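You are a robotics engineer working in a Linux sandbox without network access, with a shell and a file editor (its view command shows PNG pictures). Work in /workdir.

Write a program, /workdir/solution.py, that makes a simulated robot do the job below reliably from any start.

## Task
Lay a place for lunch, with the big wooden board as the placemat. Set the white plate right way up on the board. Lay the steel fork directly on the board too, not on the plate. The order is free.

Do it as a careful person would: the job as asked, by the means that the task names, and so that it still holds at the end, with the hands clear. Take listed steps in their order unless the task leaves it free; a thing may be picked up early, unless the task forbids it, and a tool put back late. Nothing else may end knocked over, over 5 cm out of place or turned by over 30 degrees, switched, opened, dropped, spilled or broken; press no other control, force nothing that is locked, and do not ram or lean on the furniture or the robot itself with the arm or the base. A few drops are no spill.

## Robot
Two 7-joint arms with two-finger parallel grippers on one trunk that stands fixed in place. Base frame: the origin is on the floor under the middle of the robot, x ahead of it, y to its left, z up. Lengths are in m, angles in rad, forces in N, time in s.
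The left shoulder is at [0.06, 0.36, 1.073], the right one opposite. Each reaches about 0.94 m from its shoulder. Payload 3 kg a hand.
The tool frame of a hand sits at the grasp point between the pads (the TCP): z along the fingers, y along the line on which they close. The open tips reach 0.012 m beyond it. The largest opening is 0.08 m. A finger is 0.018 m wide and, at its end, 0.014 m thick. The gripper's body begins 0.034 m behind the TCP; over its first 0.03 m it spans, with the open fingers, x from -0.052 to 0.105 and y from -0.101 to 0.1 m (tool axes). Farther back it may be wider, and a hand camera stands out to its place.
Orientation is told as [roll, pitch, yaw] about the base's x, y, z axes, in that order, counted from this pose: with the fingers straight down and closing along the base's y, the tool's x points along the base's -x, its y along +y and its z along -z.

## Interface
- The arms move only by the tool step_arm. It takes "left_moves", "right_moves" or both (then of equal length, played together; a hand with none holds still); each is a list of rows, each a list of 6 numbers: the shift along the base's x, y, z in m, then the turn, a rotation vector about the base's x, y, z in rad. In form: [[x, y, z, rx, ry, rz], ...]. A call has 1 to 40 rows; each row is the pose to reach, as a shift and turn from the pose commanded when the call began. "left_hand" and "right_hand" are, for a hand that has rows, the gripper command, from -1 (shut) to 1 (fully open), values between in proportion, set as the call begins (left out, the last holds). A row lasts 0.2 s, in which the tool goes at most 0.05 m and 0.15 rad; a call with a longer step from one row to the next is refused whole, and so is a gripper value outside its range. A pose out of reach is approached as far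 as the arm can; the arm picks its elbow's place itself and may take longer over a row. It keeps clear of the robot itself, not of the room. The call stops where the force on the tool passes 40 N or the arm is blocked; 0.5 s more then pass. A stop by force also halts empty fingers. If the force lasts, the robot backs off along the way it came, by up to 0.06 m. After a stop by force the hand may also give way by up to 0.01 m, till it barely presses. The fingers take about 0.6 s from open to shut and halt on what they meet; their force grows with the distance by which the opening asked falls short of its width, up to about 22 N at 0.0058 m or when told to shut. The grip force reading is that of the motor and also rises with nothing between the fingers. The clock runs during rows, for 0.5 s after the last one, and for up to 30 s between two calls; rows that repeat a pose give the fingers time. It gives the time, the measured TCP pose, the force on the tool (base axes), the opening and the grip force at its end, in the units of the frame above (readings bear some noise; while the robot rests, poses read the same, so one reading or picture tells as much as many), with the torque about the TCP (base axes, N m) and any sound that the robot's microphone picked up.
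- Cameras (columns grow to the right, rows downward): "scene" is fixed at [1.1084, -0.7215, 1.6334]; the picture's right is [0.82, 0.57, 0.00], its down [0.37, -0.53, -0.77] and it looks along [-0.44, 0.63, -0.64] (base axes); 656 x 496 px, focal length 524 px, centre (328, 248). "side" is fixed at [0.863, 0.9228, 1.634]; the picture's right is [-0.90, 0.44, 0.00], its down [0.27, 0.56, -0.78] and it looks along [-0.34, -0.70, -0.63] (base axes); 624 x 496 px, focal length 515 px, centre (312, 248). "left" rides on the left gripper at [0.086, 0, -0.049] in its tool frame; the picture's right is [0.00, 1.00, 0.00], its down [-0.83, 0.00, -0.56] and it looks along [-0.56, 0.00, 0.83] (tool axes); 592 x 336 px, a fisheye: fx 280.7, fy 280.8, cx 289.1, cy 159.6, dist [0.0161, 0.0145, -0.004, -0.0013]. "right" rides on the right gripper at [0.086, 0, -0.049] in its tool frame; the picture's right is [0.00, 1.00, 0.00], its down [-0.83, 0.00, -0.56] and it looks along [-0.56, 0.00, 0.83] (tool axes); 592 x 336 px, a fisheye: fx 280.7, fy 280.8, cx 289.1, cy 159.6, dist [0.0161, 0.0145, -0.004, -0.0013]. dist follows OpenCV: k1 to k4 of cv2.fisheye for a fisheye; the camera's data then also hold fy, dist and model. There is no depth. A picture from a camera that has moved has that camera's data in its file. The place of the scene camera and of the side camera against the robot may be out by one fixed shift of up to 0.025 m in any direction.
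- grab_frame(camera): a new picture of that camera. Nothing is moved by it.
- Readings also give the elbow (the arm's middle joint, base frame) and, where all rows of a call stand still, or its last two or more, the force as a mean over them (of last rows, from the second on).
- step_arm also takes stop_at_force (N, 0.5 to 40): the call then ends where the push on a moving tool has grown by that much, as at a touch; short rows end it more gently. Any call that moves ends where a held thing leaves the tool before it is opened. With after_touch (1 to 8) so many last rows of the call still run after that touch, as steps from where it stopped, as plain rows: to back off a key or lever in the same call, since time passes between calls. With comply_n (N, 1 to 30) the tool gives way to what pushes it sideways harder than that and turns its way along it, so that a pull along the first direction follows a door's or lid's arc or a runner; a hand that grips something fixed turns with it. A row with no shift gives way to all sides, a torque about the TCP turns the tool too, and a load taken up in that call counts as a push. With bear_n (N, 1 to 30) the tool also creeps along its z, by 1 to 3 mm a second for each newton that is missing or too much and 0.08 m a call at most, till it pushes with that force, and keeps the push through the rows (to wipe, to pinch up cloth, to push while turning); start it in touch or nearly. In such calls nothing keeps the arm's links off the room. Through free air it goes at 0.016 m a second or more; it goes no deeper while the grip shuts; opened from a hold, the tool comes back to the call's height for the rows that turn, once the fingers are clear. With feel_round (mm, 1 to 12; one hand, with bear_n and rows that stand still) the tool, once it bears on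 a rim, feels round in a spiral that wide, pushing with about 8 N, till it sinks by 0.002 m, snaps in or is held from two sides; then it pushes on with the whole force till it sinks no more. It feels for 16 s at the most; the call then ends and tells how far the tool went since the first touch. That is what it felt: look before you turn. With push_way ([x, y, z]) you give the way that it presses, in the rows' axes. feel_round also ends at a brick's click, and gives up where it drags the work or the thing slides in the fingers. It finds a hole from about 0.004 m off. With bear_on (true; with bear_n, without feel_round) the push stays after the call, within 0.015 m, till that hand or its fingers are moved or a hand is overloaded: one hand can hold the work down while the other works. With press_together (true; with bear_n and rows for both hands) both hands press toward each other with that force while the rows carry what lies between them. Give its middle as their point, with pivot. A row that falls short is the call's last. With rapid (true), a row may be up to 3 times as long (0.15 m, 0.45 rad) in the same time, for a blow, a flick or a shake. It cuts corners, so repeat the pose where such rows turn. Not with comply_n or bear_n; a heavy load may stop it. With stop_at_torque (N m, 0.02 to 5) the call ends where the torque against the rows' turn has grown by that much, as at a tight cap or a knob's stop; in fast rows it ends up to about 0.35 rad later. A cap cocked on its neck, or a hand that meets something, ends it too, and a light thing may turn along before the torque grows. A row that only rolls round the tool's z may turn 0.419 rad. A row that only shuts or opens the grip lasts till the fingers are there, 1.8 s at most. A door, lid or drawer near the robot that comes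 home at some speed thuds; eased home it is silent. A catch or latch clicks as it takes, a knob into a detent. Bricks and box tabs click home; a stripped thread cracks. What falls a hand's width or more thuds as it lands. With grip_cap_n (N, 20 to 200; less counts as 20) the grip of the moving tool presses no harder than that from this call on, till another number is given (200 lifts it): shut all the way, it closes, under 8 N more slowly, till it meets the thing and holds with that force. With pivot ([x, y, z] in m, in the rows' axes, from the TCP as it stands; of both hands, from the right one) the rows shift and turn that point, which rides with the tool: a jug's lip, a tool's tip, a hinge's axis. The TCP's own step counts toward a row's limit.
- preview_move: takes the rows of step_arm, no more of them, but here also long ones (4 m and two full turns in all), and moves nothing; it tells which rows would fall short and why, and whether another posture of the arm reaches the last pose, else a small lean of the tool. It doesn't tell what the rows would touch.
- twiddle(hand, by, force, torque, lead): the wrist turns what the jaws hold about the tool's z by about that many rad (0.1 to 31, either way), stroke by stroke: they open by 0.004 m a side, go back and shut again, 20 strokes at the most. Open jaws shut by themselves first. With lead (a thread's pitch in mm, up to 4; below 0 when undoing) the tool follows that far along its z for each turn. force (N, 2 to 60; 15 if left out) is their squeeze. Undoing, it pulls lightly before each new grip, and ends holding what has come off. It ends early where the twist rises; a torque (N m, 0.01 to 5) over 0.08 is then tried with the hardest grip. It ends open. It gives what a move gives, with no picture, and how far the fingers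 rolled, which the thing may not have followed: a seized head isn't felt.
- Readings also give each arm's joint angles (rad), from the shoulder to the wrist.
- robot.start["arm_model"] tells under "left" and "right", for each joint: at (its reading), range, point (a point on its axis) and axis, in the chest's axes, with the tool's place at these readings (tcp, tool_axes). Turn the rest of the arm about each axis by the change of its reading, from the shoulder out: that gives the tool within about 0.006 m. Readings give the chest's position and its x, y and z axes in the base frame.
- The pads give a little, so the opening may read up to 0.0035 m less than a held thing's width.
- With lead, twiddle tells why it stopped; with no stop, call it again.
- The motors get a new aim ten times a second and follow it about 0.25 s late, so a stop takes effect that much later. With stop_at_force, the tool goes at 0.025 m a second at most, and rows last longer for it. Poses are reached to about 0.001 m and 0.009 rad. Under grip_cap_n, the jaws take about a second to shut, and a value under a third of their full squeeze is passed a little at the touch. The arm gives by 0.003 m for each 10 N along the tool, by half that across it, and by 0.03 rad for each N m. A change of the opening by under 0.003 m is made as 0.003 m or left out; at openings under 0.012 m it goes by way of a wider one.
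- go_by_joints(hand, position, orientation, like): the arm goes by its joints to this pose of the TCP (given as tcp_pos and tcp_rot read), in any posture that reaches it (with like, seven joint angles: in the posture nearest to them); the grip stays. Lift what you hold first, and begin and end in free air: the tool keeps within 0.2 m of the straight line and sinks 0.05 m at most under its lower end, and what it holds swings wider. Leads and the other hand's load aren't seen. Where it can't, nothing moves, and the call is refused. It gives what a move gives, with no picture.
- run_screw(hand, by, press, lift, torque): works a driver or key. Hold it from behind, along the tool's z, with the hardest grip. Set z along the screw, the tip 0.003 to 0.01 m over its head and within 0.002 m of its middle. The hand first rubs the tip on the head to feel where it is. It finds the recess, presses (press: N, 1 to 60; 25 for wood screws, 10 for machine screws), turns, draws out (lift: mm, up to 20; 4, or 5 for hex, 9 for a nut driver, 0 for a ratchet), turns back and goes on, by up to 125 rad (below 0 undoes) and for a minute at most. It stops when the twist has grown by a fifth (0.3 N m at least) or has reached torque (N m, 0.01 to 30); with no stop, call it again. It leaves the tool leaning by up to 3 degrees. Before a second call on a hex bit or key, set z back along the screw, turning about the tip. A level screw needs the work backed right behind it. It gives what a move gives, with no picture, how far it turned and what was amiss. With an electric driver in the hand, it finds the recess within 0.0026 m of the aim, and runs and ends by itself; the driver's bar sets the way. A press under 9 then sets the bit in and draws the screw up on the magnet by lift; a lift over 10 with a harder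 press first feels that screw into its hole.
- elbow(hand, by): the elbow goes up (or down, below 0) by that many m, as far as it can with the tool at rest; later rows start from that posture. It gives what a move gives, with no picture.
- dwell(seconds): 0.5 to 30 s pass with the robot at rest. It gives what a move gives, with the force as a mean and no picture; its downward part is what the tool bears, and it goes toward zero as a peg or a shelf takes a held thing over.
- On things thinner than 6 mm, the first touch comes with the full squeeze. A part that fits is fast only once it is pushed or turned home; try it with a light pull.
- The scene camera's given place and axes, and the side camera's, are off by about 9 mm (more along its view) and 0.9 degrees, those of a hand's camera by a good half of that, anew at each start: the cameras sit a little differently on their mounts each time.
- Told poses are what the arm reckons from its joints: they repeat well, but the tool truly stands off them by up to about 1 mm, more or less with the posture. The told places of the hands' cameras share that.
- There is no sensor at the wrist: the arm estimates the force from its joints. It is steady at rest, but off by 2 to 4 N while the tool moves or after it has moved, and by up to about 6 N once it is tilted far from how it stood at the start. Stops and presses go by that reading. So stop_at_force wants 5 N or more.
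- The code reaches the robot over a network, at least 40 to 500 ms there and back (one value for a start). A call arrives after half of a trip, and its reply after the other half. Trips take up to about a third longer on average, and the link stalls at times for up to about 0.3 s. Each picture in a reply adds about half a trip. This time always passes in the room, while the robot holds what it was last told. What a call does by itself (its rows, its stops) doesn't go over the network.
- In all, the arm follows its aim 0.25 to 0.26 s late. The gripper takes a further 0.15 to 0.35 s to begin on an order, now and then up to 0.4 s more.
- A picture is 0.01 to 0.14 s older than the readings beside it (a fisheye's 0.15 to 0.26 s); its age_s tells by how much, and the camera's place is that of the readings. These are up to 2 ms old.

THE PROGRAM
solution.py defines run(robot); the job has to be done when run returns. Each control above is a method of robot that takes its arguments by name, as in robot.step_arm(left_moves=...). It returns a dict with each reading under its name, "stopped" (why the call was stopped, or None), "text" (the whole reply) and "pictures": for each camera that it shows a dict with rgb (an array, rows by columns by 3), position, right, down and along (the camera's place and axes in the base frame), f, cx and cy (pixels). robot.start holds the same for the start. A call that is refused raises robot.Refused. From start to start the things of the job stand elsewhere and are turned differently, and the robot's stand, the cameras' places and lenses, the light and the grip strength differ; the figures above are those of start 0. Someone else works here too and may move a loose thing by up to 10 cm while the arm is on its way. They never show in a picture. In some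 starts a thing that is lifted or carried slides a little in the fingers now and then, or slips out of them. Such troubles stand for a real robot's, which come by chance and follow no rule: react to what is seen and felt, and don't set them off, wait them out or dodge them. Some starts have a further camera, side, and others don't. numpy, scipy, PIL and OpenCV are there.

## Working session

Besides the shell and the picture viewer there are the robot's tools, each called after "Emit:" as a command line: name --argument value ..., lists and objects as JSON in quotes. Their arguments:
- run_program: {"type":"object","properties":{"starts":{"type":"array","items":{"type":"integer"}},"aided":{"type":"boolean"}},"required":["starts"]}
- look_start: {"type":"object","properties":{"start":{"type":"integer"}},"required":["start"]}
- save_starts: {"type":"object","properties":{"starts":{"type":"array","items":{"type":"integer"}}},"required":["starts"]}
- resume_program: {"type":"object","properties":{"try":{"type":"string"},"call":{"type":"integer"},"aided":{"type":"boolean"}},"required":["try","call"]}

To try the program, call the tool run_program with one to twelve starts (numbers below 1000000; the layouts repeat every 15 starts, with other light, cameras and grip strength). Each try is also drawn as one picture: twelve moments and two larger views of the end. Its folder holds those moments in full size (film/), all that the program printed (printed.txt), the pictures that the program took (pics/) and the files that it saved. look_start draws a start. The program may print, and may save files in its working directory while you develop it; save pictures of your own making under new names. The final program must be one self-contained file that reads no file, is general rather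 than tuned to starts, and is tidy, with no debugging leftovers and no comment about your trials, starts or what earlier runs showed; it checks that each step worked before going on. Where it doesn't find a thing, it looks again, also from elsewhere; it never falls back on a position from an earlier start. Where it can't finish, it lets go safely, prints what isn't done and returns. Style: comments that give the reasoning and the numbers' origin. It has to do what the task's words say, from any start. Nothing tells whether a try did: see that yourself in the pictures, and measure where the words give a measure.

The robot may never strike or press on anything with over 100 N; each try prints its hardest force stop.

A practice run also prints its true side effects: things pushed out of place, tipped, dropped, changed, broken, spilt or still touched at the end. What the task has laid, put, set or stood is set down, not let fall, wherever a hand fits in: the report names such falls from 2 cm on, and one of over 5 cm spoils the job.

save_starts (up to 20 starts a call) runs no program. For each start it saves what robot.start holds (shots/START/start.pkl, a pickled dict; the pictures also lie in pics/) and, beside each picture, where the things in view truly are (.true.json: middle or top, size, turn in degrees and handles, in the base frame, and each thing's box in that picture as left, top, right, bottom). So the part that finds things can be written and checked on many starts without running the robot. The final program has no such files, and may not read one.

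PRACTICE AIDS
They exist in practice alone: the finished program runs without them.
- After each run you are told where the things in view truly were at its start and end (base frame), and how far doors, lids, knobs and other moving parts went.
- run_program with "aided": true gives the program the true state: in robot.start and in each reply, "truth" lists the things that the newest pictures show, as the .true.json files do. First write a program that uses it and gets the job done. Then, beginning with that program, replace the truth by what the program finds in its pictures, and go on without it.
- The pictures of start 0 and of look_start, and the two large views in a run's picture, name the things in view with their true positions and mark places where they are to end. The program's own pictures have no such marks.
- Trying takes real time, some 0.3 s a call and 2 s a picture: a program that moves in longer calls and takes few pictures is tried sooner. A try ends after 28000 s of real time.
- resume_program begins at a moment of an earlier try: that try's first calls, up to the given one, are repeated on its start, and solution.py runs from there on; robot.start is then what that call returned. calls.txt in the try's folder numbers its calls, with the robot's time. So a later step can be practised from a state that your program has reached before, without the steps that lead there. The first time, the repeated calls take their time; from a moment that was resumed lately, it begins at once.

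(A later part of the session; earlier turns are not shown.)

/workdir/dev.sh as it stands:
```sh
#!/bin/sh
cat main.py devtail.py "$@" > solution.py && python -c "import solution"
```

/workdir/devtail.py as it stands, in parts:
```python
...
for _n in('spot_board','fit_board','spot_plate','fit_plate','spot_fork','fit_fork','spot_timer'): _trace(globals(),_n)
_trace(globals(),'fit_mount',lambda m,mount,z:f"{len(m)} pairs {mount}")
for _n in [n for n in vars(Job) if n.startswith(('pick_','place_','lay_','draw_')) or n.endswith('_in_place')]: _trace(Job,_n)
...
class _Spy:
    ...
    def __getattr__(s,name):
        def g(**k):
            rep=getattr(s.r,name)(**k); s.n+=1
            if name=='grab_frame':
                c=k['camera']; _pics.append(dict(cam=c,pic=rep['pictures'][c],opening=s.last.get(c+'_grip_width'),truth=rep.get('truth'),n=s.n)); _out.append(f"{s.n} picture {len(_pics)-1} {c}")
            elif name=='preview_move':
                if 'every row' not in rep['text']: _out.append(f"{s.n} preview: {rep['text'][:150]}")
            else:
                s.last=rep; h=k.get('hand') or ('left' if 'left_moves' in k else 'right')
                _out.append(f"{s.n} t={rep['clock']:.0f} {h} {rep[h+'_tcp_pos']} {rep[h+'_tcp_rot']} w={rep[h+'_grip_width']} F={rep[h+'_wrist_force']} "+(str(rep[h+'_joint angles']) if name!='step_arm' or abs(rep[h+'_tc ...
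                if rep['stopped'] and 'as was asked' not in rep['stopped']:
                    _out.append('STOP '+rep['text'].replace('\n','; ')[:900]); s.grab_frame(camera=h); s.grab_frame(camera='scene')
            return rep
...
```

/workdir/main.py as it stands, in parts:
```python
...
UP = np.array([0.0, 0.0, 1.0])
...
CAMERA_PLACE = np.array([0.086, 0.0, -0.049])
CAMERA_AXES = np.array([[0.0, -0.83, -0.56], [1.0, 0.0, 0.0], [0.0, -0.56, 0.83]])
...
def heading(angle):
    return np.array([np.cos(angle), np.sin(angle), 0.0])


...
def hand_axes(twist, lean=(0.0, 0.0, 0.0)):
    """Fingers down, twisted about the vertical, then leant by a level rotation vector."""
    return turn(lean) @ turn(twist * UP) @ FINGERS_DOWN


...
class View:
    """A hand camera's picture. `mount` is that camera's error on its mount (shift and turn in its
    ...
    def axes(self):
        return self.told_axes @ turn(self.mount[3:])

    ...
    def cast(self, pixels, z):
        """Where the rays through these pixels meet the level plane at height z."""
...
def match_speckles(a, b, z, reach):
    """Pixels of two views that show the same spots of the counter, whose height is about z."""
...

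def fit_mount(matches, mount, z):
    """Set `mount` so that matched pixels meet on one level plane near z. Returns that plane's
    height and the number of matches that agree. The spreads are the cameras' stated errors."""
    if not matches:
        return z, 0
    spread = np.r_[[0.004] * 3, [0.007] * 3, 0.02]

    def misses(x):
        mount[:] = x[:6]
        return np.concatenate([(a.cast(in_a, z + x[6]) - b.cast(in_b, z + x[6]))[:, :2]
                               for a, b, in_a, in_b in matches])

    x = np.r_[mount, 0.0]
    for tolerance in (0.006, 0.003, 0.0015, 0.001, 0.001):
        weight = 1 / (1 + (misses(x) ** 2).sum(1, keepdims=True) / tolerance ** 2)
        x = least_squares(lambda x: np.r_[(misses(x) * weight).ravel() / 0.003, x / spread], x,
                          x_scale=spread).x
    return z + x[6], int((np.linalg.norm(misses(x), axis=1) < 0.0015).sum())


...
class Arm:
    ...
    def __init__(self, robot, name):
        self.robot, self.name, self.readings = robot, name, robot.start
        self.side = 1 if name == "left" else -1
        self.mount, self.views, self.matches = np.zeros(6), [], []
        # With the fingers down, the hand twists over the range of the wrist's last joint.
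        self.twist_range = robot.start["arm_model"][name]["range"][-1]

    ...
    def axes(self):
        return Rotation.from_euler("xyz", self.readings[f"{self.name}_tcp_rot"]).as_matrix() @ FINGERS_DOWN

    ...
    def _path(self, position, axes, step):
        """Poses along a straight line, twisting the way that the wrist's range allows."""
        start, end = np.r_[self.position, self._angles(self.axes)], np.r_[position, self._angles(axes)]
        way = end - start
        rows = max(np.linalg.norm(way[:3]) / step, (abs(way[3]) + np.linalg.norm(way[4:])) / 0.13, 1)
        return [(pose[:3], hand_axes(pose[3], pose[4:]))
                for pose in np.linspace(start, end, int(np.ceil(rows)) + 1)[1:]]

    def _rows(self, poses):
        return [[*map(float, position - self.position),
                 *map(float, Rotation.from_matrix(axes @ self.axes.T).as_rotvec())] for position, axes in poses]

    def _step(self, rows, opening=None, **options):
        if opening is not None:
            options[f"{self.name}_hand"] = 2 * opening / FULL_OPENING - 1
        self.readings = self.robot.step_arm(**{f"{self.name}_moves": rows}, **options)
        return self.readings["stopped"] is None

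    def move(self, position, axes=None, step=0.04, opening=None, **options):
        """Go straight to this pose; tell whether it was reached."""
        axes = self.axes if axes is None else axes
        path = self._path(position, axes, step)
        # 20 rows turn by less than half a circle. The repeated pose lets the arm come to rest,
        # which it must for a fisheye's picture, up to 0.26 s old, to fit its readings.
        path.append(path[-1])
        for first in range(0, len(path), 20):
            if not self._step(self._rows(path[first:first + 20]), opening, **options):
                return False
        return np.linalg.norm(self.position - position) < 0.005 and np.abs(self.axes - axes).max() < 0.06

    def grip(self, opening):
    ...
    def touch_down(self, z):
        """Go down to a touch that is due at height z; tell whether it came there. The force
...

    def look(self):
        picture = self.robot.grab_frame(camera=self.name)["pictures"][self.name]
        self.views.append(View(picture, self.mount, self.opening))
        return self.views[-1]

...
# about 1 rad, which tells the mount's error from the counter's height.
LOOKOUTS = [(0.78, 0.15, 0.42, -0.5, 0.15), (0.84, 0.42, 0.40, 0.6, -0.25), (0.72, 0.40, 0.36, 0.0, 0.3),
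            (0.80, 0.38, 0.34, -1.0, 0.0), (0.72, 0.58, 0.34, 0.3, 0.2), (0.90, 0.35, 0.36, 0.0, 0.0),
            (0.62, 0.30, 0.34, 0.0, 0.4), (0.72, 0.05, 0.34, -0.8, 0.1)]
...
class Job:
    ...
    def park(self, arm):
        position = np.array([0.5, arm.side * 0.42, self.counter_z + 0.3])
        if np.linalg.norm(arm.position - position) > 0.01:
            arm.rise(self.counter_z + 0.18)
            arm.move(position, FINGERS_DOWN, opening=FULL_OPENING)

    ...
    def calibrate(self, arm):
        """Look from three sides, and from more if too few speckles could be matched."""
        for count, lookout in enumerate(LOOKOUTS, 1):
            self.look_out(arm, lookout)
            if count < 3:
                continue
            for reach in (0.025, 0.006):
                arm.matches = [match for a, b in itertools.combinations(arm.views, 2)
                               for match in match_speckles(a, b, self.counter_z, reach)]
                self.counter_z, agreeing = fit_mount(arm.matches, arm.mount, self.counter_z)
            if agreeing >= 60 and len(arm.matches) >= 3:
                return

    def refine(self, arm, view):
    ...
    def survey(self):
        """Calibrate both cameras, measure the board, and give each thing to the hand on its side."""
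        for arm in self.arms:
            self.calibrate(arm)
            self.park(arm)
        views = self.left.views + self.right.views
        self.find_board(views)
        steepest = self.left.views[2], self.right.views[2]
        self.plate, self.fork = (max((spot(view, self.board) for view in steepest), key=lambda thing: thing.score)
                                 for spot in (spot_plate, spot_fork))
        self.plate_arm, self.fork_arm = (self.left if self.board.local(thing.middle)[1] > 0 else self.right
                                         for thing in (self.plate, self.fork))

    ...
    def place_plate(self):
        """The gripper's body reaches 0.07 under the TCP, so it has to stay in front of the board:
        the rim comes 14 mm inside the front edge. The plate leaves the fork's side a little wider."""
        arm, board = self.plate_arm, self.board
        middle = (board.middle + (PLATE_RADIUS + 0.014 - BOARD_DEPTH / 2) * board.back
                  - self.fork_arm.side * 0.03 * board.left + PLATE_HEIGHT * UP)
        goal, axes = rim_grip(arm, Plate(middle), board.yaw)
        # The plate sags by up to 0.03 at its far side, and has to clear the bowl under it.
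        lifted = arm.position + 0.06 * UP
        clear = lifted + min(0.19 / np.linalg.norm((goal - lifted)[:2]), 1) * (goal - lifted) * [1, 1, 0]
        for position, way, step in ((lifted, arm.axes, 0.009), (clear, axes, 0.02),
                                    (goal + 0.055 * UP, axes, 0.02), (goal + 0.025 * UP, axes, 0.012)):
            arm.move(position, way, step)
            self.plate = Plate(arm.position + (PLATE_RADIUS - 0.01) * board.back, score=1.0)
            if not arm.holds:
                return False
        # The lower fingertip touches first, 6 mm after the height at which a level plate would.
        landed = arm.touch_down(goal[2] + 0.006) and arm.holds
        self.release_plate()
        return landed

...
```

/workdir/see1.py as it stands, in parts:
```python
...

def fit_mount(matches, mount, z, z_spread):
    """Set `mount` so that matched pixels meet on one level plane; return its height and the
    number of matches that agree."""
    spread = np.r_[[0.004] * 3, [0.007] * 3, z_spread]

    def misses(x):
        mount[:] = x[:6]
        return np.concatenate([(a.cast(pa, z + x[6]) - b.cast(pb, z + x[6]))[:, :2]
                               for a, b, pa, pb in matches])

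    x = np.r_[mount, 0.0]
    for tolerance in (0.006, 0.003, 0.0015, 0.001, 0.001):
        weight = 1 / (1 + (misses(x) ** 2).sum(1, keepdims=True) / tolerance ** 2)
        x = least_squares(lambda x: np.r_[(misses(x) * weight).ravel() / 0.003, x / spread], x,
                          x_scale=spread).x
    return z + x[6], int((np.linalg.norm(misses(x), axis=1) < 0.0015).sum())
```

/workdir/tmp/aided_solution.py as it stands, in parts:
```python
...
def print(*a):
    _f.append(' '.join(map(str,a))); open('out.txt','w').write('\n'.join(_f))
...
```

View /workdir/tmp/a.png

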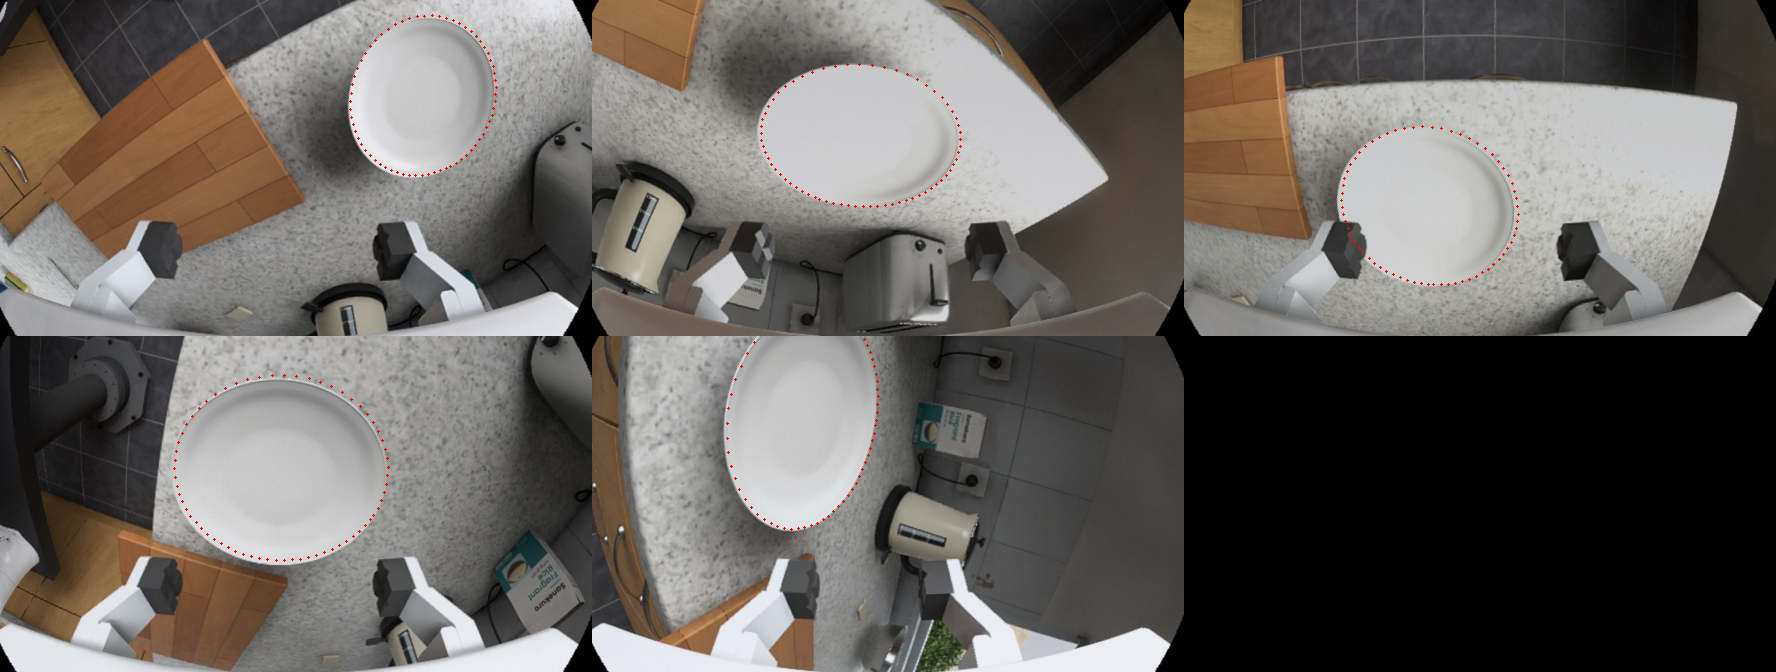

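```bash
cd /workdir && cat main.py > solution.py && cat >> solution.py <<'E'
import pickle
def run(robot):
    j=Job(robot); a=j.left; out=[]
    for lk in LOOKOUTS[:4]:
        x,y,d,tw,p=lk; axes=hand_axes(tw,p*heading(tw+np.pi/2)); a.move(np.array([x,y,0.9])-axes@(CAMERA_PLACE+d*CAMERA_AXES[:,2]),axes)
        P=[robot.grab_frame(camera='left')['pictures']['left'] for k in range(2)]
        for t in(0.5,2):
            robot.dwell(seconds=t); P.append(robot.grab_frame(camera='left')['pictures']['left'])
        out.append(P)
    pickle.dump(out,open('log.pkl','wb'))
E
```

```text
(no output)
```

Emit:
run_program --starts '[201]'

```text
start 201: the program ran to its end; ended at 26 s after 28 calls; force stops 0; side effects: none; picture: runs/009_start201/film.png
truly, at the start (base frame, m): side plate middle [0.77, 0.35, 0.982], turned 180.0 degrees; large chopping board middle [0.72, -0.085, 0.919], turned -90.0 degrees; fork middle [0.829, -0.563, 0.921], turned 0.0 degrees; cereal bowl middle [0.77, 0.35, 0.944], turned 180.0 degrees
truly, at the end (base frame, m): side plate middle [0.77, 0.35, 0.982], turned 180.0 degrees; large chopping board middle [0.72, -0.085, 0.919], turned -90.0 degrees; fork middle [0.829, -0.563, 0.921], turned 0.0 degrees; cereal bowl middle [0.77, 0.35, 0.944], turned 180.0 degrees; toaster browning dial middle [0.982, 0.62, 0.948], turned to 100.0 degrees (shut 0.0, open 250.0); toaster cancel button middle [0.985, 0.68, 0.948], slid to -0.0 (shut 0.0, open 0.002); toaster lever middle [1.091, 0.65, 1.036], slid to -0.0 (shut 0.0, open 0.076); toaster middle [1.122, 0.65, 1.005], turned -90.0 degrees
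truly, parts that move: toaster browning dial turns from 0 (shut) to 250 (open) degrees: 100 at the start, 100 to 100 on the way, 100 at the end; toaster cancel button slides from 0 (shut) to 2 (open) mm: -0 at the start, -0 to -0 on the way, -0 at the end; toaster lever slides from 0 (shut) to 76 (open) mm: -0 at the start, -0 to -0 on the way, -0 at the end
```

```bash
cd /workdir && cat > t11.py <<'E'
import pickle,sys,itertools,numpy as np,cv2,glob
import main as M
from scipy.spatial.transform import Rotation as R
np.set_printoptions(precision=2,suppress=True,linewidth=170)
L=pickle.load(open(sorted(glob.glob('runs/009_*'))[-1]+'/log.pkl','rb')); m=np.zeros(6)
V=[[M.View(p,m,0.08) for p in P] for P in L]
for W,P in zip(V,L):
    g=lambda v: np.float32(v.rgb.mean(2)[20:200,170:420])
    for v,p in zip(W[:3],P): print(p['age_s'],(v.told_place-W[3].told_place)*1000,R.from_matrix(W[3].told_axes.T@v.told_axes).as_rotvec()*1000,np.array(cv2.phaseCorrelate(g(v),g(W[3]))[0]))
np.set_printoptions(precision=4)
for k in range(4):
  U=[W[k] for W in V]; m[:]=0
  for reach in(0.025,0.006):
    mt=[x for a,b in itertools.combinations(U,2) for x in M.match_speckles(a,b,0.91,reach)]
    z,n=M.fit_mount(mt,m,0.91)
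  print(k,round(z,4),n,m,[np.round(np.median(np.linalg.norm((a.cast(p,z)-b.cast(q,z)),axis=1))*1000,1).item() for a,b,p,q in mt])
E
python t11.py
```

```text
0.187 [0.2 0.1 0. ] [ 0.45 -1.    0.9 ] [-0.96  0.59]
0.167 [0.  0.  0.2] [ 0.27 -0.62  0.65] [-0.52  0.21]
0.186 [0. 0. 0.] [-0.08  0.01  0.04] [0.01 0.  ]
0.165 [0.1 0.1 0. ] [-0.22  0.65 -1.17] [0.12 0.47]
0.179 [0.1 0.1 0. ] [-0.12  0.44 -0.86] [0.23 0.24]
0.165 [0.1 0.  0.1] [ 0.02  0.   -0.04] [-0.   -0.03]
0.164 [0.  0.1 0.1] [-0.1  -0.48  0.14] [-0.19 -0.18]
0.178 [0.1 0.2 0. ] [ 0.05 -0.31  0.05] [-0.18 -0.21]
0.164 [0.  0.1 0. ] [ 0.05  0.   -0.  ] [0.03 0.01]
0.187 [-0.1 -0.1  0.1] [ 0.01 -0.32  0.46] [-0.26  0.15]
0.167 [-0.1 -0.1  0.1] [-0.03 -0.17  0.48] [-0.04 -0.07]
0.186 [0. 0. 0.] [-0.   -0.04 -0.03] [-0.01 -0.02]
0 0.9087 867 [ 0.006   0.0072 -0.0062 -0.01   -0.0004  0.0068] [0.5, 0.7, 0.4, 1.2, 0.6, 0.5]
1 0.9096 923 [ 0.0059  0.007  -0.0077 -0.0108 -0.0003  0.0057] [0.6, 0.2, 0.4, 0.7, 0.7, 0.4]
2 0.9099 941 [ 0.0054  0.0068 -0.0092 -0.0117  0.0015  0.0048] [0.4, 0.2, 0.4, 0.3, 0.8, 0.2]
3 0.9097 939 [ 0.0054  0.0067 -0.009  -0.0117  0.0015  0.0045] [0.5, 0.2, 0.4, 0.4, 0.8, 0.3]
```

```bash
cd /workdir && python - <<'E'
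s=open('main.py').read()
def rep(a,b,n=1):
    global s
    assert s.count(a)>=1,a
    s=s.replace(a,b)
rep('''        self.twist_range = robot.start["arm_model"][name]["range"][-1]''','''        self.twist_range = sorted(self.side * np.array(robot.start["arm_model"][name]["range"][-1]))''')
rep('''        path = self._path(position, axes, step)
        # 20 rows turn by less than half a circle. The repeated pose lets the arm come to rest,
        # which it must for a fisheye's picture, up to 0.26 s old, to fit its readings.
        path.append(path[-1])
        for first in range(0, len(path), 20):
            if not self._step(self._rows(path[first:first + 20]), opening, **options):
                return False
        return np.linalg.norm(self.position - position) < 0.005 and np.abs(self.axes - axes).max() < 0.06
''','''        while True:
            # 22 rows turn by less than half a circle. The last is repeated, as the arm lags by a row.
            path = self._path(position, axes, step)
            part = path[:22]
            free = self._step(self._rows(part + part[-1:]), opening, **options)
            there = np.linalg.norm(self.position - part[-1][0]) < 0.005 and np.abs(self.axes - part[-1][1]).max() < 0.06
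            if not (free and there) or len(part) == len(path):
                return free and there
''')
rep('''    def look(self):
''','''    def look(self):
        # A fisheye's picture is up to 0.26 s older than its readings: the arm has to be at rest.
        self.readings = self.robot.dwell(seconds=0.5)
''')
rep('''def fit_mount(matches, mount, z):
    """Set `mount` so that matched pixels meet on one level plane near z. Returns that plane's
    height and the number of matches that agree. The spreads are the cameras' stated errors."""''','''def fit_mount(matches, mount, z, z_spread):
    """Set `mount` so that matched pixels meet on one level plane near z. Returns that plane's
    height and the number of matches that agree. The mount's spreads are its stated errors."""''')
rep("[0.007] * 3, 0.02]","[0.007] * 3, z_spread]")
rep('''        """Look from three sides, and from more if too few speckles could be matched."""
        for count''','''        """Look from three sides, and from more if too few speckles could be matched. Returns
        the counter's height as this camera measures it."""
        z = self.counter_z
        for count''')
rep('''match_speckles(a, b, self.counter_z, reach)]
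                self.counter_z, agreeing = fit_mount(arm.matches, arm.mount, self.counter_z)
            if agreeing >= 60 and len(arm.matches) >= 3:
                return
''','''match_speckles(a, b, z, reach)]
                z, agreeing = fit_mount(arm.matches, arm.mount, z, 0.02)
            if agreeing >= 60 and len(arm.matches) >= 3:
                break
        self.park(arm)
        return z
''')
rep("        fit_mount(arm.matches, arm.mount, self.counter_z)\n","        fit_mount(arm.matches, arm.mount, self.counter_z, 1e-5)\n")
rep('''        for arm in self.arms:
            self.calibrate(arm)
            self.park(arm)
''','''        self.counter_z = np.mean([self.calibrate(arm) for arm in self.arms])
        for arm in self.arms:
            fit_mount(arm.matches, arm.mount, self.counter_z, 1e-5)
''')
rep('''LOOKOUTS = [(0.78, 0.15, 0.42, -0.5, 0.15), (0.84, 0.42, 0.40, 0.6, -0.25), (0.72, 0.40, 0.36, 0.0, 0.3),
            (0.80, 0.38, 0.34, -1.0, 0.0),''','''LOOKOUTS = [(0.78, 0.18, 0.42, -0.2, 0.1), (0.78, 0.38, 0.34, 1.2, 0.4), (0.78, 0.42, 0.34, -1.2, 0.4),
            (0.80, 0.42, 0.36, 0.0, 0.1),''')
rep('''        # The lower fingertip touches first, 6 mm after the height at which a level plate would.
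        landed = arm.touch_down(goal[2] + 0.006) and arm.holds''','''        # The lower fingertip touches first, 11 mm before a level plate would; its far side has sagged
        # onto the board by then.
        landed = arm.touch_down(goal[2] + 0.011) and arm.holds''')
rep('''(goal + 0.055 * UP, axes, 0.02), (goal + 0.025 * UP, axes, 0.012)):''','''(goal + 0.065 * UP, axes, 0.02), (goal + 0.033 * UP, axes, 0.012)):''')
open('main.py','w').write(s)
d=open('devtail.py').read()
d=d.replace("lambda m,mount,z:","lambda m,mount,z,s:").replace("            else:\n                s.last=rep;","            elif name=='dwell': s.last=rep\n            else:\n                s.last=rep;")
open('devtail.py','w').write(d)
E
cat main.py > solution.py && cat >> solution.py <<'E'
def run(robot):
    print(robot.start['text'][:900])
    r=robot.grab_frame(camera='left'); print([t for t in r['truth'] if 'plate' in t['name']])
    print(robot.dwell(seconds=1)['text'][:230])
    r=robot.grab_frame(camera='scene');  print([t for t in r['truth'] if 'plate' in t['name']])
E
```

```text
(no output)
```

Emit:
resume_program --try "006_start200" --call 35 --aided true

```text
start 200: the program ran to its end; ended at 69 s after 3 calls; force stops 0; side effects: plate is still touched; picture: runs/010_start200/film.png
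truly, at the start (base frame, m): side plate middle [0.72, 0.4, 0.982], turned 180.0 degrees; large chopping board middle [0.67, -0.035, 0.919], turned -90.0 degrees; fork middle [0.65, -0.467, 0.921], turned 138.0 degrees; cereal bowl middle [0.72, 0.4, 0.944], turned 180.0 degrees; dial middle [0.9, -0.4, 0.958], turned to 0.0 degrees (shut 0.0, open 355.0); kitchen timer middle [0.9, -0.4, 0.927], turned -90.0 degrees
truly, at the end (base frame, m): side plate middle [0.69, 0.191, 1.036], turned 164.0 degrees; large chopping board middle [0.67, -0.035, 0.919], turned -90.0 degrees; fork middle [0.65, -0.467, 0.921], turned 138.0 degrees; cereal bowl middle [0.72, 0.4, 0.944], turned 180.0 degrees; shallow drawer middle [0.791, 0.135, 0.775], slid to 0.0 (shut 0.0, open 0.37)
truly, parts that move: dial turns from 0 (shut) to 355 (open) degrees: 0 at the start, 0 to 0 on the way, 0 at the end; toaster browning dial turns from 0 (shut) to 250 (open) degrees: 100 at the start, 100 to 100 on the way, 100 at the end; shallow drawer slides from 0 (shut) to 370 (open) mm: 0 at the start, 0 to 0 on the way, 0 at the end
clock: 65.5
left_tcp_pos: [0.5951, 0.1872, 1.0469]
left_tcp_rot: [1.078, 0.0, -1.575]
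left_wrist_force: [1.3, 1.9, -3.5]
left_ft_torque: [-0.53, 0.62, -0.11]
left_grip_width: 0.004
left_grasp_force: 44.8
left_joint angles: [0.187, -0.079, 0.103, 2.368, -2.262, 0.321, 0.86]
left_elbow: [0.1152, 0.341, 1.394]
right_tcp_pos: [0.4999, -0.4195, 1.2101]
right_tcp_rot: [-0.002, -0.002, -0.004]
right_wrist_force: [0.7, -0.5, -0.5]
right_ft_torque: [0.28, -0.07, -0.09]
right_grip_width: 0.08
right_grasp_force: 0.0
right_joint angles: [-0.038, -0.368, -0.08, 2.1, -0.03, 1.408, -0.105]
right_elbow: [0.023, -0.3652, 1.3969]
left joints allow a turn about the tool's z of: [4.538, -1.222]
chest position: [-0.0, 0.0001, 1.073]
chest axes: [[1.0, 0.0, -0.0001], [0.0, 1.0, 0.0], [0.0001, 0.0, 1.0]]
[{'name': 'side plate', 'centre': [0.69, 0.191, 1.036], 'size': [0.2, 0.197, 0.02], 'yaw': 164.0, 'tilt': 2, 'foot_top_z': [1.021, 1.051]}]
clock: 68.1
left_tcp_pos: [0.595, 0.1871, 1.0469]
left_tcp_rot: [1.077, 0.0, -1.575]
left_wrist_force: [1.3, 2.1, -3.4]
left_mean force: [1.29, 2.09, -3.4]
left_ft_torque: [-0.5, 0.65, -0.16]
left_grip_width: 0.004
left_grasp_forc
[{'name': 'side plate', 'centre': [0.69, 0.191, 1.036], 'size': [0.2, 0.197, 0.02], 'yaw': 164.0, 'tilt': 2, 'foot_top_z': [1.021, 1.051]}]
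```

```bash
cd /workdir && wc -l main.py && sed -n 1,420p main.py
```

```text
958 main.py
"""Lay a place for lunch: the white plate and the steel fork go onto the big wooden board.

The hand cameras are first calibrated on the counter's speckles, and the board is measured. The
plate is pinched at its rim from the side, the fork at its handle from above, and each is lowered
until it touches. Every step is checked by a picture or by the grip's width and, if it failed,
begun again with a fresh look. Lengths are in m, angles in rad, forces in N.
"""
import itertools

import cv2
import numpy as np
from scipy.optimize import least_squares
from scipy.spatial.transform import Rotation

UP = np.array([0.0, 0.0, 1.0])

# The robot, from its description, in the tool's axes.
FINGERS_DOWN = np.diag([-1.0, 1.0, -1.0])
CAMERA_PLACE = np.array([0.086, 0.0, -0.049])
CAMERA_AXES = np.array([[0.0, -0.83, -0.56], [1.0, 0.0, 0.0], [0.0, -0.56, 0.83]])
FULL_OPENING, FINGER_TIP, FINGER_THICK = 0.08, 0.012, 0.014

# The things, measured in close pictures.
BOARD_LENGTH, BOARD_DEPTH, BOARD_THICK = 0.455, 0.282, 0.018
PLATE_RADIUS, PLATE_HEIGHT = 0.0995, 0.020
TIMER_HEIGHT = 0.057
# Along the fork, from its middle towards the tines: its half width, and the height of its top.
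FORK_ALONG = np.array([-0.097, -0.055, -0.027, 0.012, 0.022, 0.042, 0.055, 0.075, 0.097])
FORK_HALF = np.array([0.005, 0.0052, 0.004, 0.0026, 0.0035, 0.012, 0.0122, 0.012, 0.011])
FORK_HIGH = np.array([0.003, 0.006, 0.008, 0.010, 0.009, 0.003, 0.003, 0.008, 0.021])


class Trouble(Exception):
    """Something that the program cannot put right."""


# ---------------------------------------------------------------- geometry

def turn(vector):
    return Rotation.from_rotvec(vector).as_matrix()


def unit(v):
    return v / np.linalg.norm(v, axis=-1, keepdims=True)


def heading(angle):
    return np.array([np.cos(angle), np.sin(angle), 0.0])


def wrap(angle):
    return (angle + np.pi) % (2 * np.pi) - np.pi


def hand_axes(twist, lean=(0.0, 0.0, 0.0)):
    """Fingers down, twisted about the vertical, then leant by a level rotation vector."""
    return turn(lean) @ turn(twist * UP) @ FINGERS_DOWN


def grid(middle, half_x, half_y, step):
    """A level lattice of points round `middle`; its rows follow each other along x."""
    x, y = (np.arange(-round(half / step), round(half / step) + 1) * step for half in (half_x, half_y))
    return np.asarray(middle) + x[:, None, None] * heading(0) + y[None, :, None] * heading(np.pi / 2)


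# ---------------------------------------------------------------- pictures

def blur(image, sigma):
    return cv2.GaussianBlur(image, (0, 0), sigma)


def saturation(rgb):
    return (rgb.max(-1) - rgb.min(-1)) / (rgb.max(-1) + 10)


def lightness(rgb):
    return np.log(rgb.mean(-1) + 25)


def warmth(rgb):
    """Red over blue. Being linear, it keeps a blurred edge of the wood in its place."""
    return (rgb[..., 0] - rgb[..., 2]) / 200


def woodness(rgb):
    """1 on wood, whose red exceeds its blue by over a quarter of their sum; 0 on grey things."""
    return np.clip((rgb[..., 0] - rgb[..., 2]) / (rgb[..., 0] + rgb[..., 2] + 15) / 0.22 - 0.2, 0, 1)


def paleness(rgb):
    """1 on the counter and the plate, shaded or not; 0 on wood, colours and the dark floor."""
    return np.clip((0.5 - saturation(rgb)) / 0.35, 0, 1) * np.clip((rgb.mean(-1) - 60) / 35, 0, 1)


def edge_field(channels, sigma, faint):
    """Edge directions as doubled angles, so that both polarities count and speckles cancel.
    The two parts have length 1 on a clean edge and fade out where the slope is below `faint`."""
    down, right = np.gradient(np.atleast_3d(channels), axis=(0, 1))
    rr, dd, rd = (cv2.GaussianBlur((a * b).mean(2), (0, 0), sigma[1], sigmaY=sigma[0])
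                  for a, b in ((right, right), (down, down), (right, down)))
    return np.float32(np.dstack([rr - dd, 2 * rd]) / (rr + dd + faint ** 2)[..., None])


class View:
    """A hand camera's picture. `mount` is that camera's error on its mount (shift and turn in its
    own axes), shared by all its pictures, so that a better estimate improves them all."""

    def __init__(self, picture, mount, opening):
        self.mount = mount
        self.rgb = np.asarray(picture["rgb"], np.float32)[..., :3]
        self.told_place = np.array(picture["position"], float)
        axes = np.column_stack([picture[key] for key in ("right", "down", "along")])
        self.told_axes = Rotation.from_matrix(axes).as_matrix()
        self.focal = np.array([picture["f"], picture["fy"]])
        self.centre = np.array([picture["cx"], picture["cy"]])
        self.dist = picture["dist"]
        self.clear = self._unhidden(opening)
        self._balance()

    def _unhidden(self, opening):
        """All but the lens's black corners and the fingers, with room for the mount's error."""
        clear = cv2.erode(np.uint8(self.rgb.max(2) >= 4), np.ones((9, 9)))
        outline = [(-0.004, 0.017), (0.019, 0.017), (0.021, -0.004), (0.034, -0.018),
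                   (0.034, -0.045), (0.004, -0.045), (-0.004, -0.012)]
        for side in (-1, 1):
            finger = [(x, side * (opening / 2 + y), z) for x in (-0.014, 0.014) for y, z in outline]
            pixels = self._pixels((np.array(finger) - CAMERA_PLACE) @ CAMERA_AXES)
            cv2.fillConvexPoly(clear, cv2.convexHull(pixels.astype(np.int32)), 0)
        return clear

    def _balance(self):
        """Take cast and exposure out: the palest unclipped pixels are counter or plate, and
        are made a grey of 200."""
        pixels = self.rgb[self.clear > 0][::7]
        pixels = pixels[pixels.max(1) < np.percentile(pixels.max(1), 99.5) - 6]
        if len(pixels) > 100:
            white = np.median(pixels[pixels.min(1) >= np.percentile(pixels.min(1), 85)], 0) + 1
            self.rgb = self.rgb * np.float32(200 / white)

    def _bend(self, angle):
        k, square = self.dist, angle * angle
        return angle * (1 + square * (k[0] + square * (k[1] + square * (k[2] + square * k[3]))))

    def _pixels(self, local):
        off = np.hypot(local[..., :1], local[..., 1:2]) + 1e-12
        angle = np.minimum(np.arctan2(off, local[..., 2:]), 1.5)
        return self.centre + self.focal * local[..., :2] * (self._bend(angle) / off)

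    @property
    def place(self):
        return self.told_place + self.told_axes @ self.mount[:3]

    @property
    def axes(self):
        return self.told_axes @ turn(self.mount[3:])

    def project(self, points):
        return self._pixels((points - self.place) @ self.axes)

    def cast(self, pixels, z):
        """Where the rays through these pixels meet the level plane at height z."""
        flat = (pixels - self.centre) / self.focal
        angle = bent = np.linalg.norm(flat, axis=-1, keepdims=True) + 1e-12
        for _ in range(5):
            angle = angle + bent - self._bend(angle)
        rays = np.concatenate([flat * np.sin(angle) / bent, np.cos(angle)], -1) @ self.axes.T
        return self.place + rays * (z - self.place[2]) / rays[..., 2:]

    def at_pixels(self, pixels):
        """The colours at a 2-D array of pixels, and which of them show the room."""
        pixels = np.float32(pixels)
        colours = cv2.remap(self.rgb, pixels, None, cv2.INTER_LINEAR, None, cv2.BORDER_REPLICATE)
        return colours, cv2.remap(self.clear, pixels, None, cv2.INTER_NEAREST) > 0

    def sample(self, points, steep=0.4):
        """The same at points of the room. Flat rays smear what they show, so they don't count."""
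        colours, seen = self.at_pixels(self.project(points))
        return colours, seen & (unit(self.place - points)[..., 2] > steep)


def fit_outline(views, outline, channel, contrast, start, spread, reaches):
    """Move the parameters from `start` till `outline(parameters, view)`, a dense chain of points,
    lies on the edges that `channel` shows within ever fewer pixels. Returns the parameters and
    the share of those edges that the chain meets; chance alone gives about half."""
    x = start = np.array(start, float)
    for reach in reaches:
        offsets = np.arange(-reach - 1, reach + 1.1, 0.5)
        found = []
        for view in views:
            chain = view.project(outline(x, view))
            normals = unit(np.gradient(chain, axis=0)[:, ::-1] * [1, -1] + 1e-9)
            rgb, seen = view.at_pixels(chain[:, None] + offsets[:, None] * normals[:, None])
            # Averaging along the chain keeps the outline and wipes out the counter's speckles.
            strips = cv2.GaussianBlur(channel(rgb), (0, 0), 1.0, sigmaY=3.0)
            slope = np.abs(strips[:, 4:] - strips[:, :-4])
            edge = chain + offsets[2:-2][slope.argmax(1), None] * normals
            seen = seen.all(1) & (slope.max(1) > contrast)
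            found.append((view, edge[seen], normals[seen], seen))

        def misses(x):
            return np.concatenate([((view.project(outline(x, view)[seen]) - edge) * normals).sum(1)
                                   for view, edge, normals, seen in found])

        if len(misses(x)) < 40:
            return x, 0.0
        for tolerance in (reach, reach / 2, reach / 4):
            weight = 1 / (1 + (misses(x) / max(tolerance, 0.8)) ** 2)
            x = least_squares(lambda x: np.r_[misses(x) * weight / 3, (x - start) / spread], x,
                              x_scale=spread).x
    return x, float(np.mean(np.abs(misses(x)) < 1.3))


# ---------------------------------------------------------------- calibration

def match_speckles(a, b, z, reach):
    """Pixels of two views that show the same spots of the counter, whose height is about z."""
    step, half = 0.0012, 14
    points = grid((a.cast(a.centre, z) + b.cast(b.centre, z)) / 2, 0.3, 0.36, step)
    maps, usable = [], True
    for view in (a, b):
        rgb, seen = view.sample(points, 0.45)
        grey = rgb.mean(2)
        maps.append(blur(grey, 1.0) - blur(grey, 4.0))
        usable = usable & seen & (saturation(rgb) < 0.3) & (grey > 50)
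    usable = cv2.erode(np.uint8(usable), np.ones((2 * half + 1,) * 2))
    wide = half + round(reach / step)
    in_a, in_b = [], []
    for i, j in itertools.product(*(range(wide, n - wide, 16) for n in usable.shape)):
        if not usable[i, j]:
            continue
        patch = maps[0][i - half:i + half + 1, j - half:j + half + 1]
        fit = cv2.matchTemplate(maps[1][i - wide:i + wide + 1, j - wide:j + wide + 1], patch,
                                cv2.TM_CCOEFF_NORMED)
        r, c = np.unravel_index(fit.argmax(), fit.shape)
        if fit[r, c] < 0.6 or min(r, c) < 1 or max(r, c) > len(fit) - 2:
            continue
        lines = np.array([fit[r - 1:r + 2, c], fit[r, c - 1:c + 2]])
        bend = 2 * lines[:, 1] - lines[:, 0] - lines[:, 2]
        if bend.min() < 0.03:  # an edge, which slides along itself
            continue
        shift = np.array([r, c]) + (lines[:, 2] - lines[:, 0]) / (2 * bend) - (wide - half)
        in_a.append(points[i, j])
        in_b.append(points[i, j] + np.r_[shift * step, 0])
    return [(a, b, a.project(np.array(in_a)), b.project(np.array(in_b)))] if len(in_a) >= 8 else []


def fit_mount(matches, mount, z, z_spread):
    """Set `mount` so that matched pixels meet on one level plane near z. Returns that plane's
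    height and the number of matches that agree. The mount's spreads are its stated errors."""
    if not matches:
        return z, 0
    spread = np.r_[[0.004] * 3, [0.007] * 3, z_spread]

    def misses(x):
        mount[:] = x[:6]
        return np.concatenate([(a.cast(in_a, z + x[6]) - b.cast(in_b, z + x[6]))[:, :2]
                               for a, b, in_a, in_b in matches])

    x = np.r_[mount, 0.0]
    for tolerance in (0.006, 0.003, 0.0015, 0.001, 0.001):
        weight = 1 / (1 + (misses(x) ** 2).sum(1, keepdims=True) / tolerance ** 2)
        x = least_squares(lambda x: np.r_[(misses(x) * weight).ravel() / 0.003, x / spread], x,
                          x_scale=spread).x
    return z + x[6], int((np.linalg.norm(misses(x), axis=1) < 0.0015).sum())


# ---------------------------------------------------------------- the board

class Board:
    """The middle of the board's top, and the heading of its depth, away from the robot."""

    def __init__(self, middle, yaw, score=0.0):
        self.middle, self.yaw, self.score = np.array(middle, float), wrap(2 * yaw) / 2, score
        self.back, self.left = heading(self.yaw), heading(self.yaw + np.pi / 2)
        self.counter_z = self.middle[2] - BOARD_THICK

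    def local(self, points):
        return (points - self.middle) @ np.column_stack([self.back, self.left])

    def inset(self, points):
        """How far inside the board's edge the points lie; negative outside."""
        return (np.array([BOARD_DEPTH, BOARD_LENGTH]) / 2 - np.abs(self.local(points))).min(-1)

    def ground(self, points):
        """The height of the board or the counter under these points."""
        return self.counter_z + BOARD_THICK * np.clip(self.inset(points) / 0.006 + 1, 0, 1)

    def silhouette(self, view):
        """The edges as this camera sees them: of a side that faces it, the lower one."""
        chains = []
        for k in range(4):
            out, along = heading(self.yaw + k * np.pi / 2), heading(self.yaw + (k + 1) * np.pi / 2)
            across, length = (BOARD_LENGTH, BOARD_DEPTH) if k % 2 else (BOARD_DEPTH, BOARD_LENGTH)
            middle = self.middle + out * across / 2
            middle = middle - UP * BOARD_THICK * ((view.told_place - middle) @ out > 0)
            chains.append(middle + np.outer(np.linspace(-0.48, 0.48, 70) * length, along))
        return np.concatenate(chains)


def fit_board(views, board):
    top = board.middle[2]
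    x, share = fit_outline(views, lambda x, view: Board([*x[:2], top], x[2]).silhouette(view), warmth,
                           0.08, [*board.middle[:2], board.yaw], [0.02, 0.02, 0.05], (12, 6, 3))
    return Board([*x[:2], top], x[2], share)


def spot_board(views, counter_z):
    """The board-sized rectangle with most wood just inside and most counter just outside. The
    cupboards are of the same wood, but have counter along one side only."""
    step = 0.006
    points = grid([0.75, 0.0, counter_z + BOARD_THICK], 0.55, 0.85, step)
    total, count = 0.0, 0.0
    for view in views:
        rgb, seen = view.sample(points)
        total, count = total + seen * np.array([woodness(rgb), paleness(rgb)]), count + seen
    wood, pale = np.float32(total / np.maximum(count, 1))
    found = []
    for yaw in np.radians(np.arange(-90, 90, 3)):
        inset = Board([0, 0, 0], yaw).inset(grid([0, 0, 0], 0.3, 0.3, step))
        inside, outside = (inset > 0) & (inset < 0.04), (inset < 0) & (inset > -0.03)
        score = (cv2.filter2D(wood, -1, inside / inside.sum())
                 + cv2.filter2D(pale - wood, -1, outside / outside.sum()))
        found.append(Board(points[np.unravel_index(score.argmax(), score.shape)], yaw, score.max()))
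    return fit_board(views, max(found, key=lambda board: board.score))


# ---------------------------------------------------------------- the plate

class Plate:
    """The middle of the rim's circle, and the plate's lean as a level rotation vector."""

    def __init__(self, middle, lean=(0.0, 0.0), score=0.0):
        self.middle, self.lean, self.score = np.array(middle, float), np.array(lean, float), score
        self.axes = turn(np.r_[lean, 0.0])

    def rim(self):
        angles = np.linspace(0, 2 * np.pi, 200, endpoint=False)
        ring = PLATE_RADIUS * np.column_stack([np.cos(angles), np.sin(angles), 0 * angles])
        return self.middle + ring @ self.axes.T


def spot_plate(view, board):
    """The best plate-sized ring round a smooth, pale disc, at any likely height. A plate scores
    over 0.5, anything else under 0.2."""
    step, z = 0.002, board.counter_z + 0.05
    points = grid(view.cast(view.centre, z), 0.36, 0.45, step)
    rgb, seen = view.sample(points)
    light = lightness(rgb)
    field = edge_field(blur(light, 0.8), (1.3, 1.3), 0.006) * seen[..., None]
    rough = np.abs(blur(light, 1.0) - blur(light, 2.5))
    pale = (saturation(rgb) < 0.22) & (rgb.mean(2) > 0.45 * np.percentile(rgb.mean(2)[seen], 80))
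    plain = np.float32(np.where(seen, pale * np.exp(-(rough / 0.008) ** 2), 0.3))
    found = []
    for height in board.counter_z + np.arange(0.015, 0.125, 0.004):
        # A ring at another height shows in this plane as a ring of another size.
        scale = (view.place[2] - z) / (view.place[2] - height)
        radius = PLATE_RADIUS * scale / step
        r, c = np.mgrid[-int(radius) - 3:int(radius) + 4, -int(radius) - 3:int(radius) + 4]
        ring = np.maximum(1 - np.abs(np.hypot(r, c) - radius) / 1.5, 0)
        disc = np.hypot(r, c) < 0.92 * radius
        edges = sum(cv2.filter2D(field[..., k], -1, ring * wave(2 * np.arctan2(r, c)) / ring.sum())
                    for k, wave in enumerate((np.cos, np.sin)))
        score = edges * cv2.filter2D(plain, -1, disc / disc.sum())
        at = points[np.unravel_index(score.argmax(), score.shape)]
        found.append(Plate(view.place + (at - view.place) / scale, score=float(score.max())))
    return max(found, key=lambda plate: plate.score)


def fit_plate(views, plate, spread=(0.02, 0.02, 0.02, 0.06, 0.06)):
    x, share = fit_outline(views, lambda x, view: Plate(x[:3], x[3:]).rim(), lightness, 0.015,
                           np.r_[plate.middle, plate.lean], np.array(spread), (8, 4, 2.5))
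    return Plate(x[:3], x[3:], share)


def plate_still_there(view, plate):
    """From the side, with a tight hold on the fit, a plate that was moved leaves most of the
    expected rim without an edge, or drags the fit along."""
    seen = fit_plate([view], plate, (0.004, 0.004, 0.002, 0.002, 0.002))
    return seen.score > 0.7 and np.linalg.norm(seen.middle - plate.middle) < 0.005


# ---------------------------------------------------------------- the fork

class Fork:
    """The fork's middle, on what it lies on, and the heading of its tines."""

    def __init__(self, middle, yaw, score=0.0):
        self.middle, self.yaw, self.score = np.array(middle, float), wrap(yaw), score

    def at(self, along, across=0.0, height=0.0):
        offsets = np.stack(np.broadcast_arrays(along, across, height), -1)
        return self.middle + offsets @ turn(self.yaw * UP).T


def fork_template():
    """The fork's parts as weights in 1 mm cells: handle, neck, the two shoulders and the two pairs
    of tines, and last its surroundings; and the direction of its edges there."""
    along, across = np.mgrid[-120:121, -22:23] / 1000
    half = np.interp(along, FORK_ALONG, FORK_HALF)
    beyond = np.abs(across) - half
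    edge = np.maximum(1 - np.abs(beyond) / 0.0015, 0)
    shoulder = edge * (along > 0.022) * (along < 0.046)
    tines = (beyond < 0) & (along > 0.058) & (along < 0.095)
    beside = (beyond > 0.005) & (beyond < 0.01) & (np.abs(along) < 0.095)
    parts = [edge * (along > -0.095) * (along < -0.04), edge * (along >= -0.04) * (along < 0.018),
             shoulder * (across > 0), shoulder * (across < 0),
             tines * (across > 0.002), tines * (across < -0.002),
             beside | ((beyond < 0) & (np.abs(along) > 0.102))]
    slant = -2 * np.arctan(np.gradient(half, 0.001, axis=0)) * np.sign(across)
    return ([np.float32(part / part.sum()) for part in parts],
            np.float32(np.dstack([np.cos(slant), np.sin(slant)])))


FORK_PARTS, FORK_EDGES = fork_template()


def fit_fork(view, fork, reach, swing, whole=True):
    """The best fit of the fork's outline within `reach` mm along it, 12 mm across it and `swing`
    of its heading. Steel mirrors light and dark alike, so only the edges' directions are used.
    Unless the `whole` fork has to show, parts outside the picture are left out."""
```

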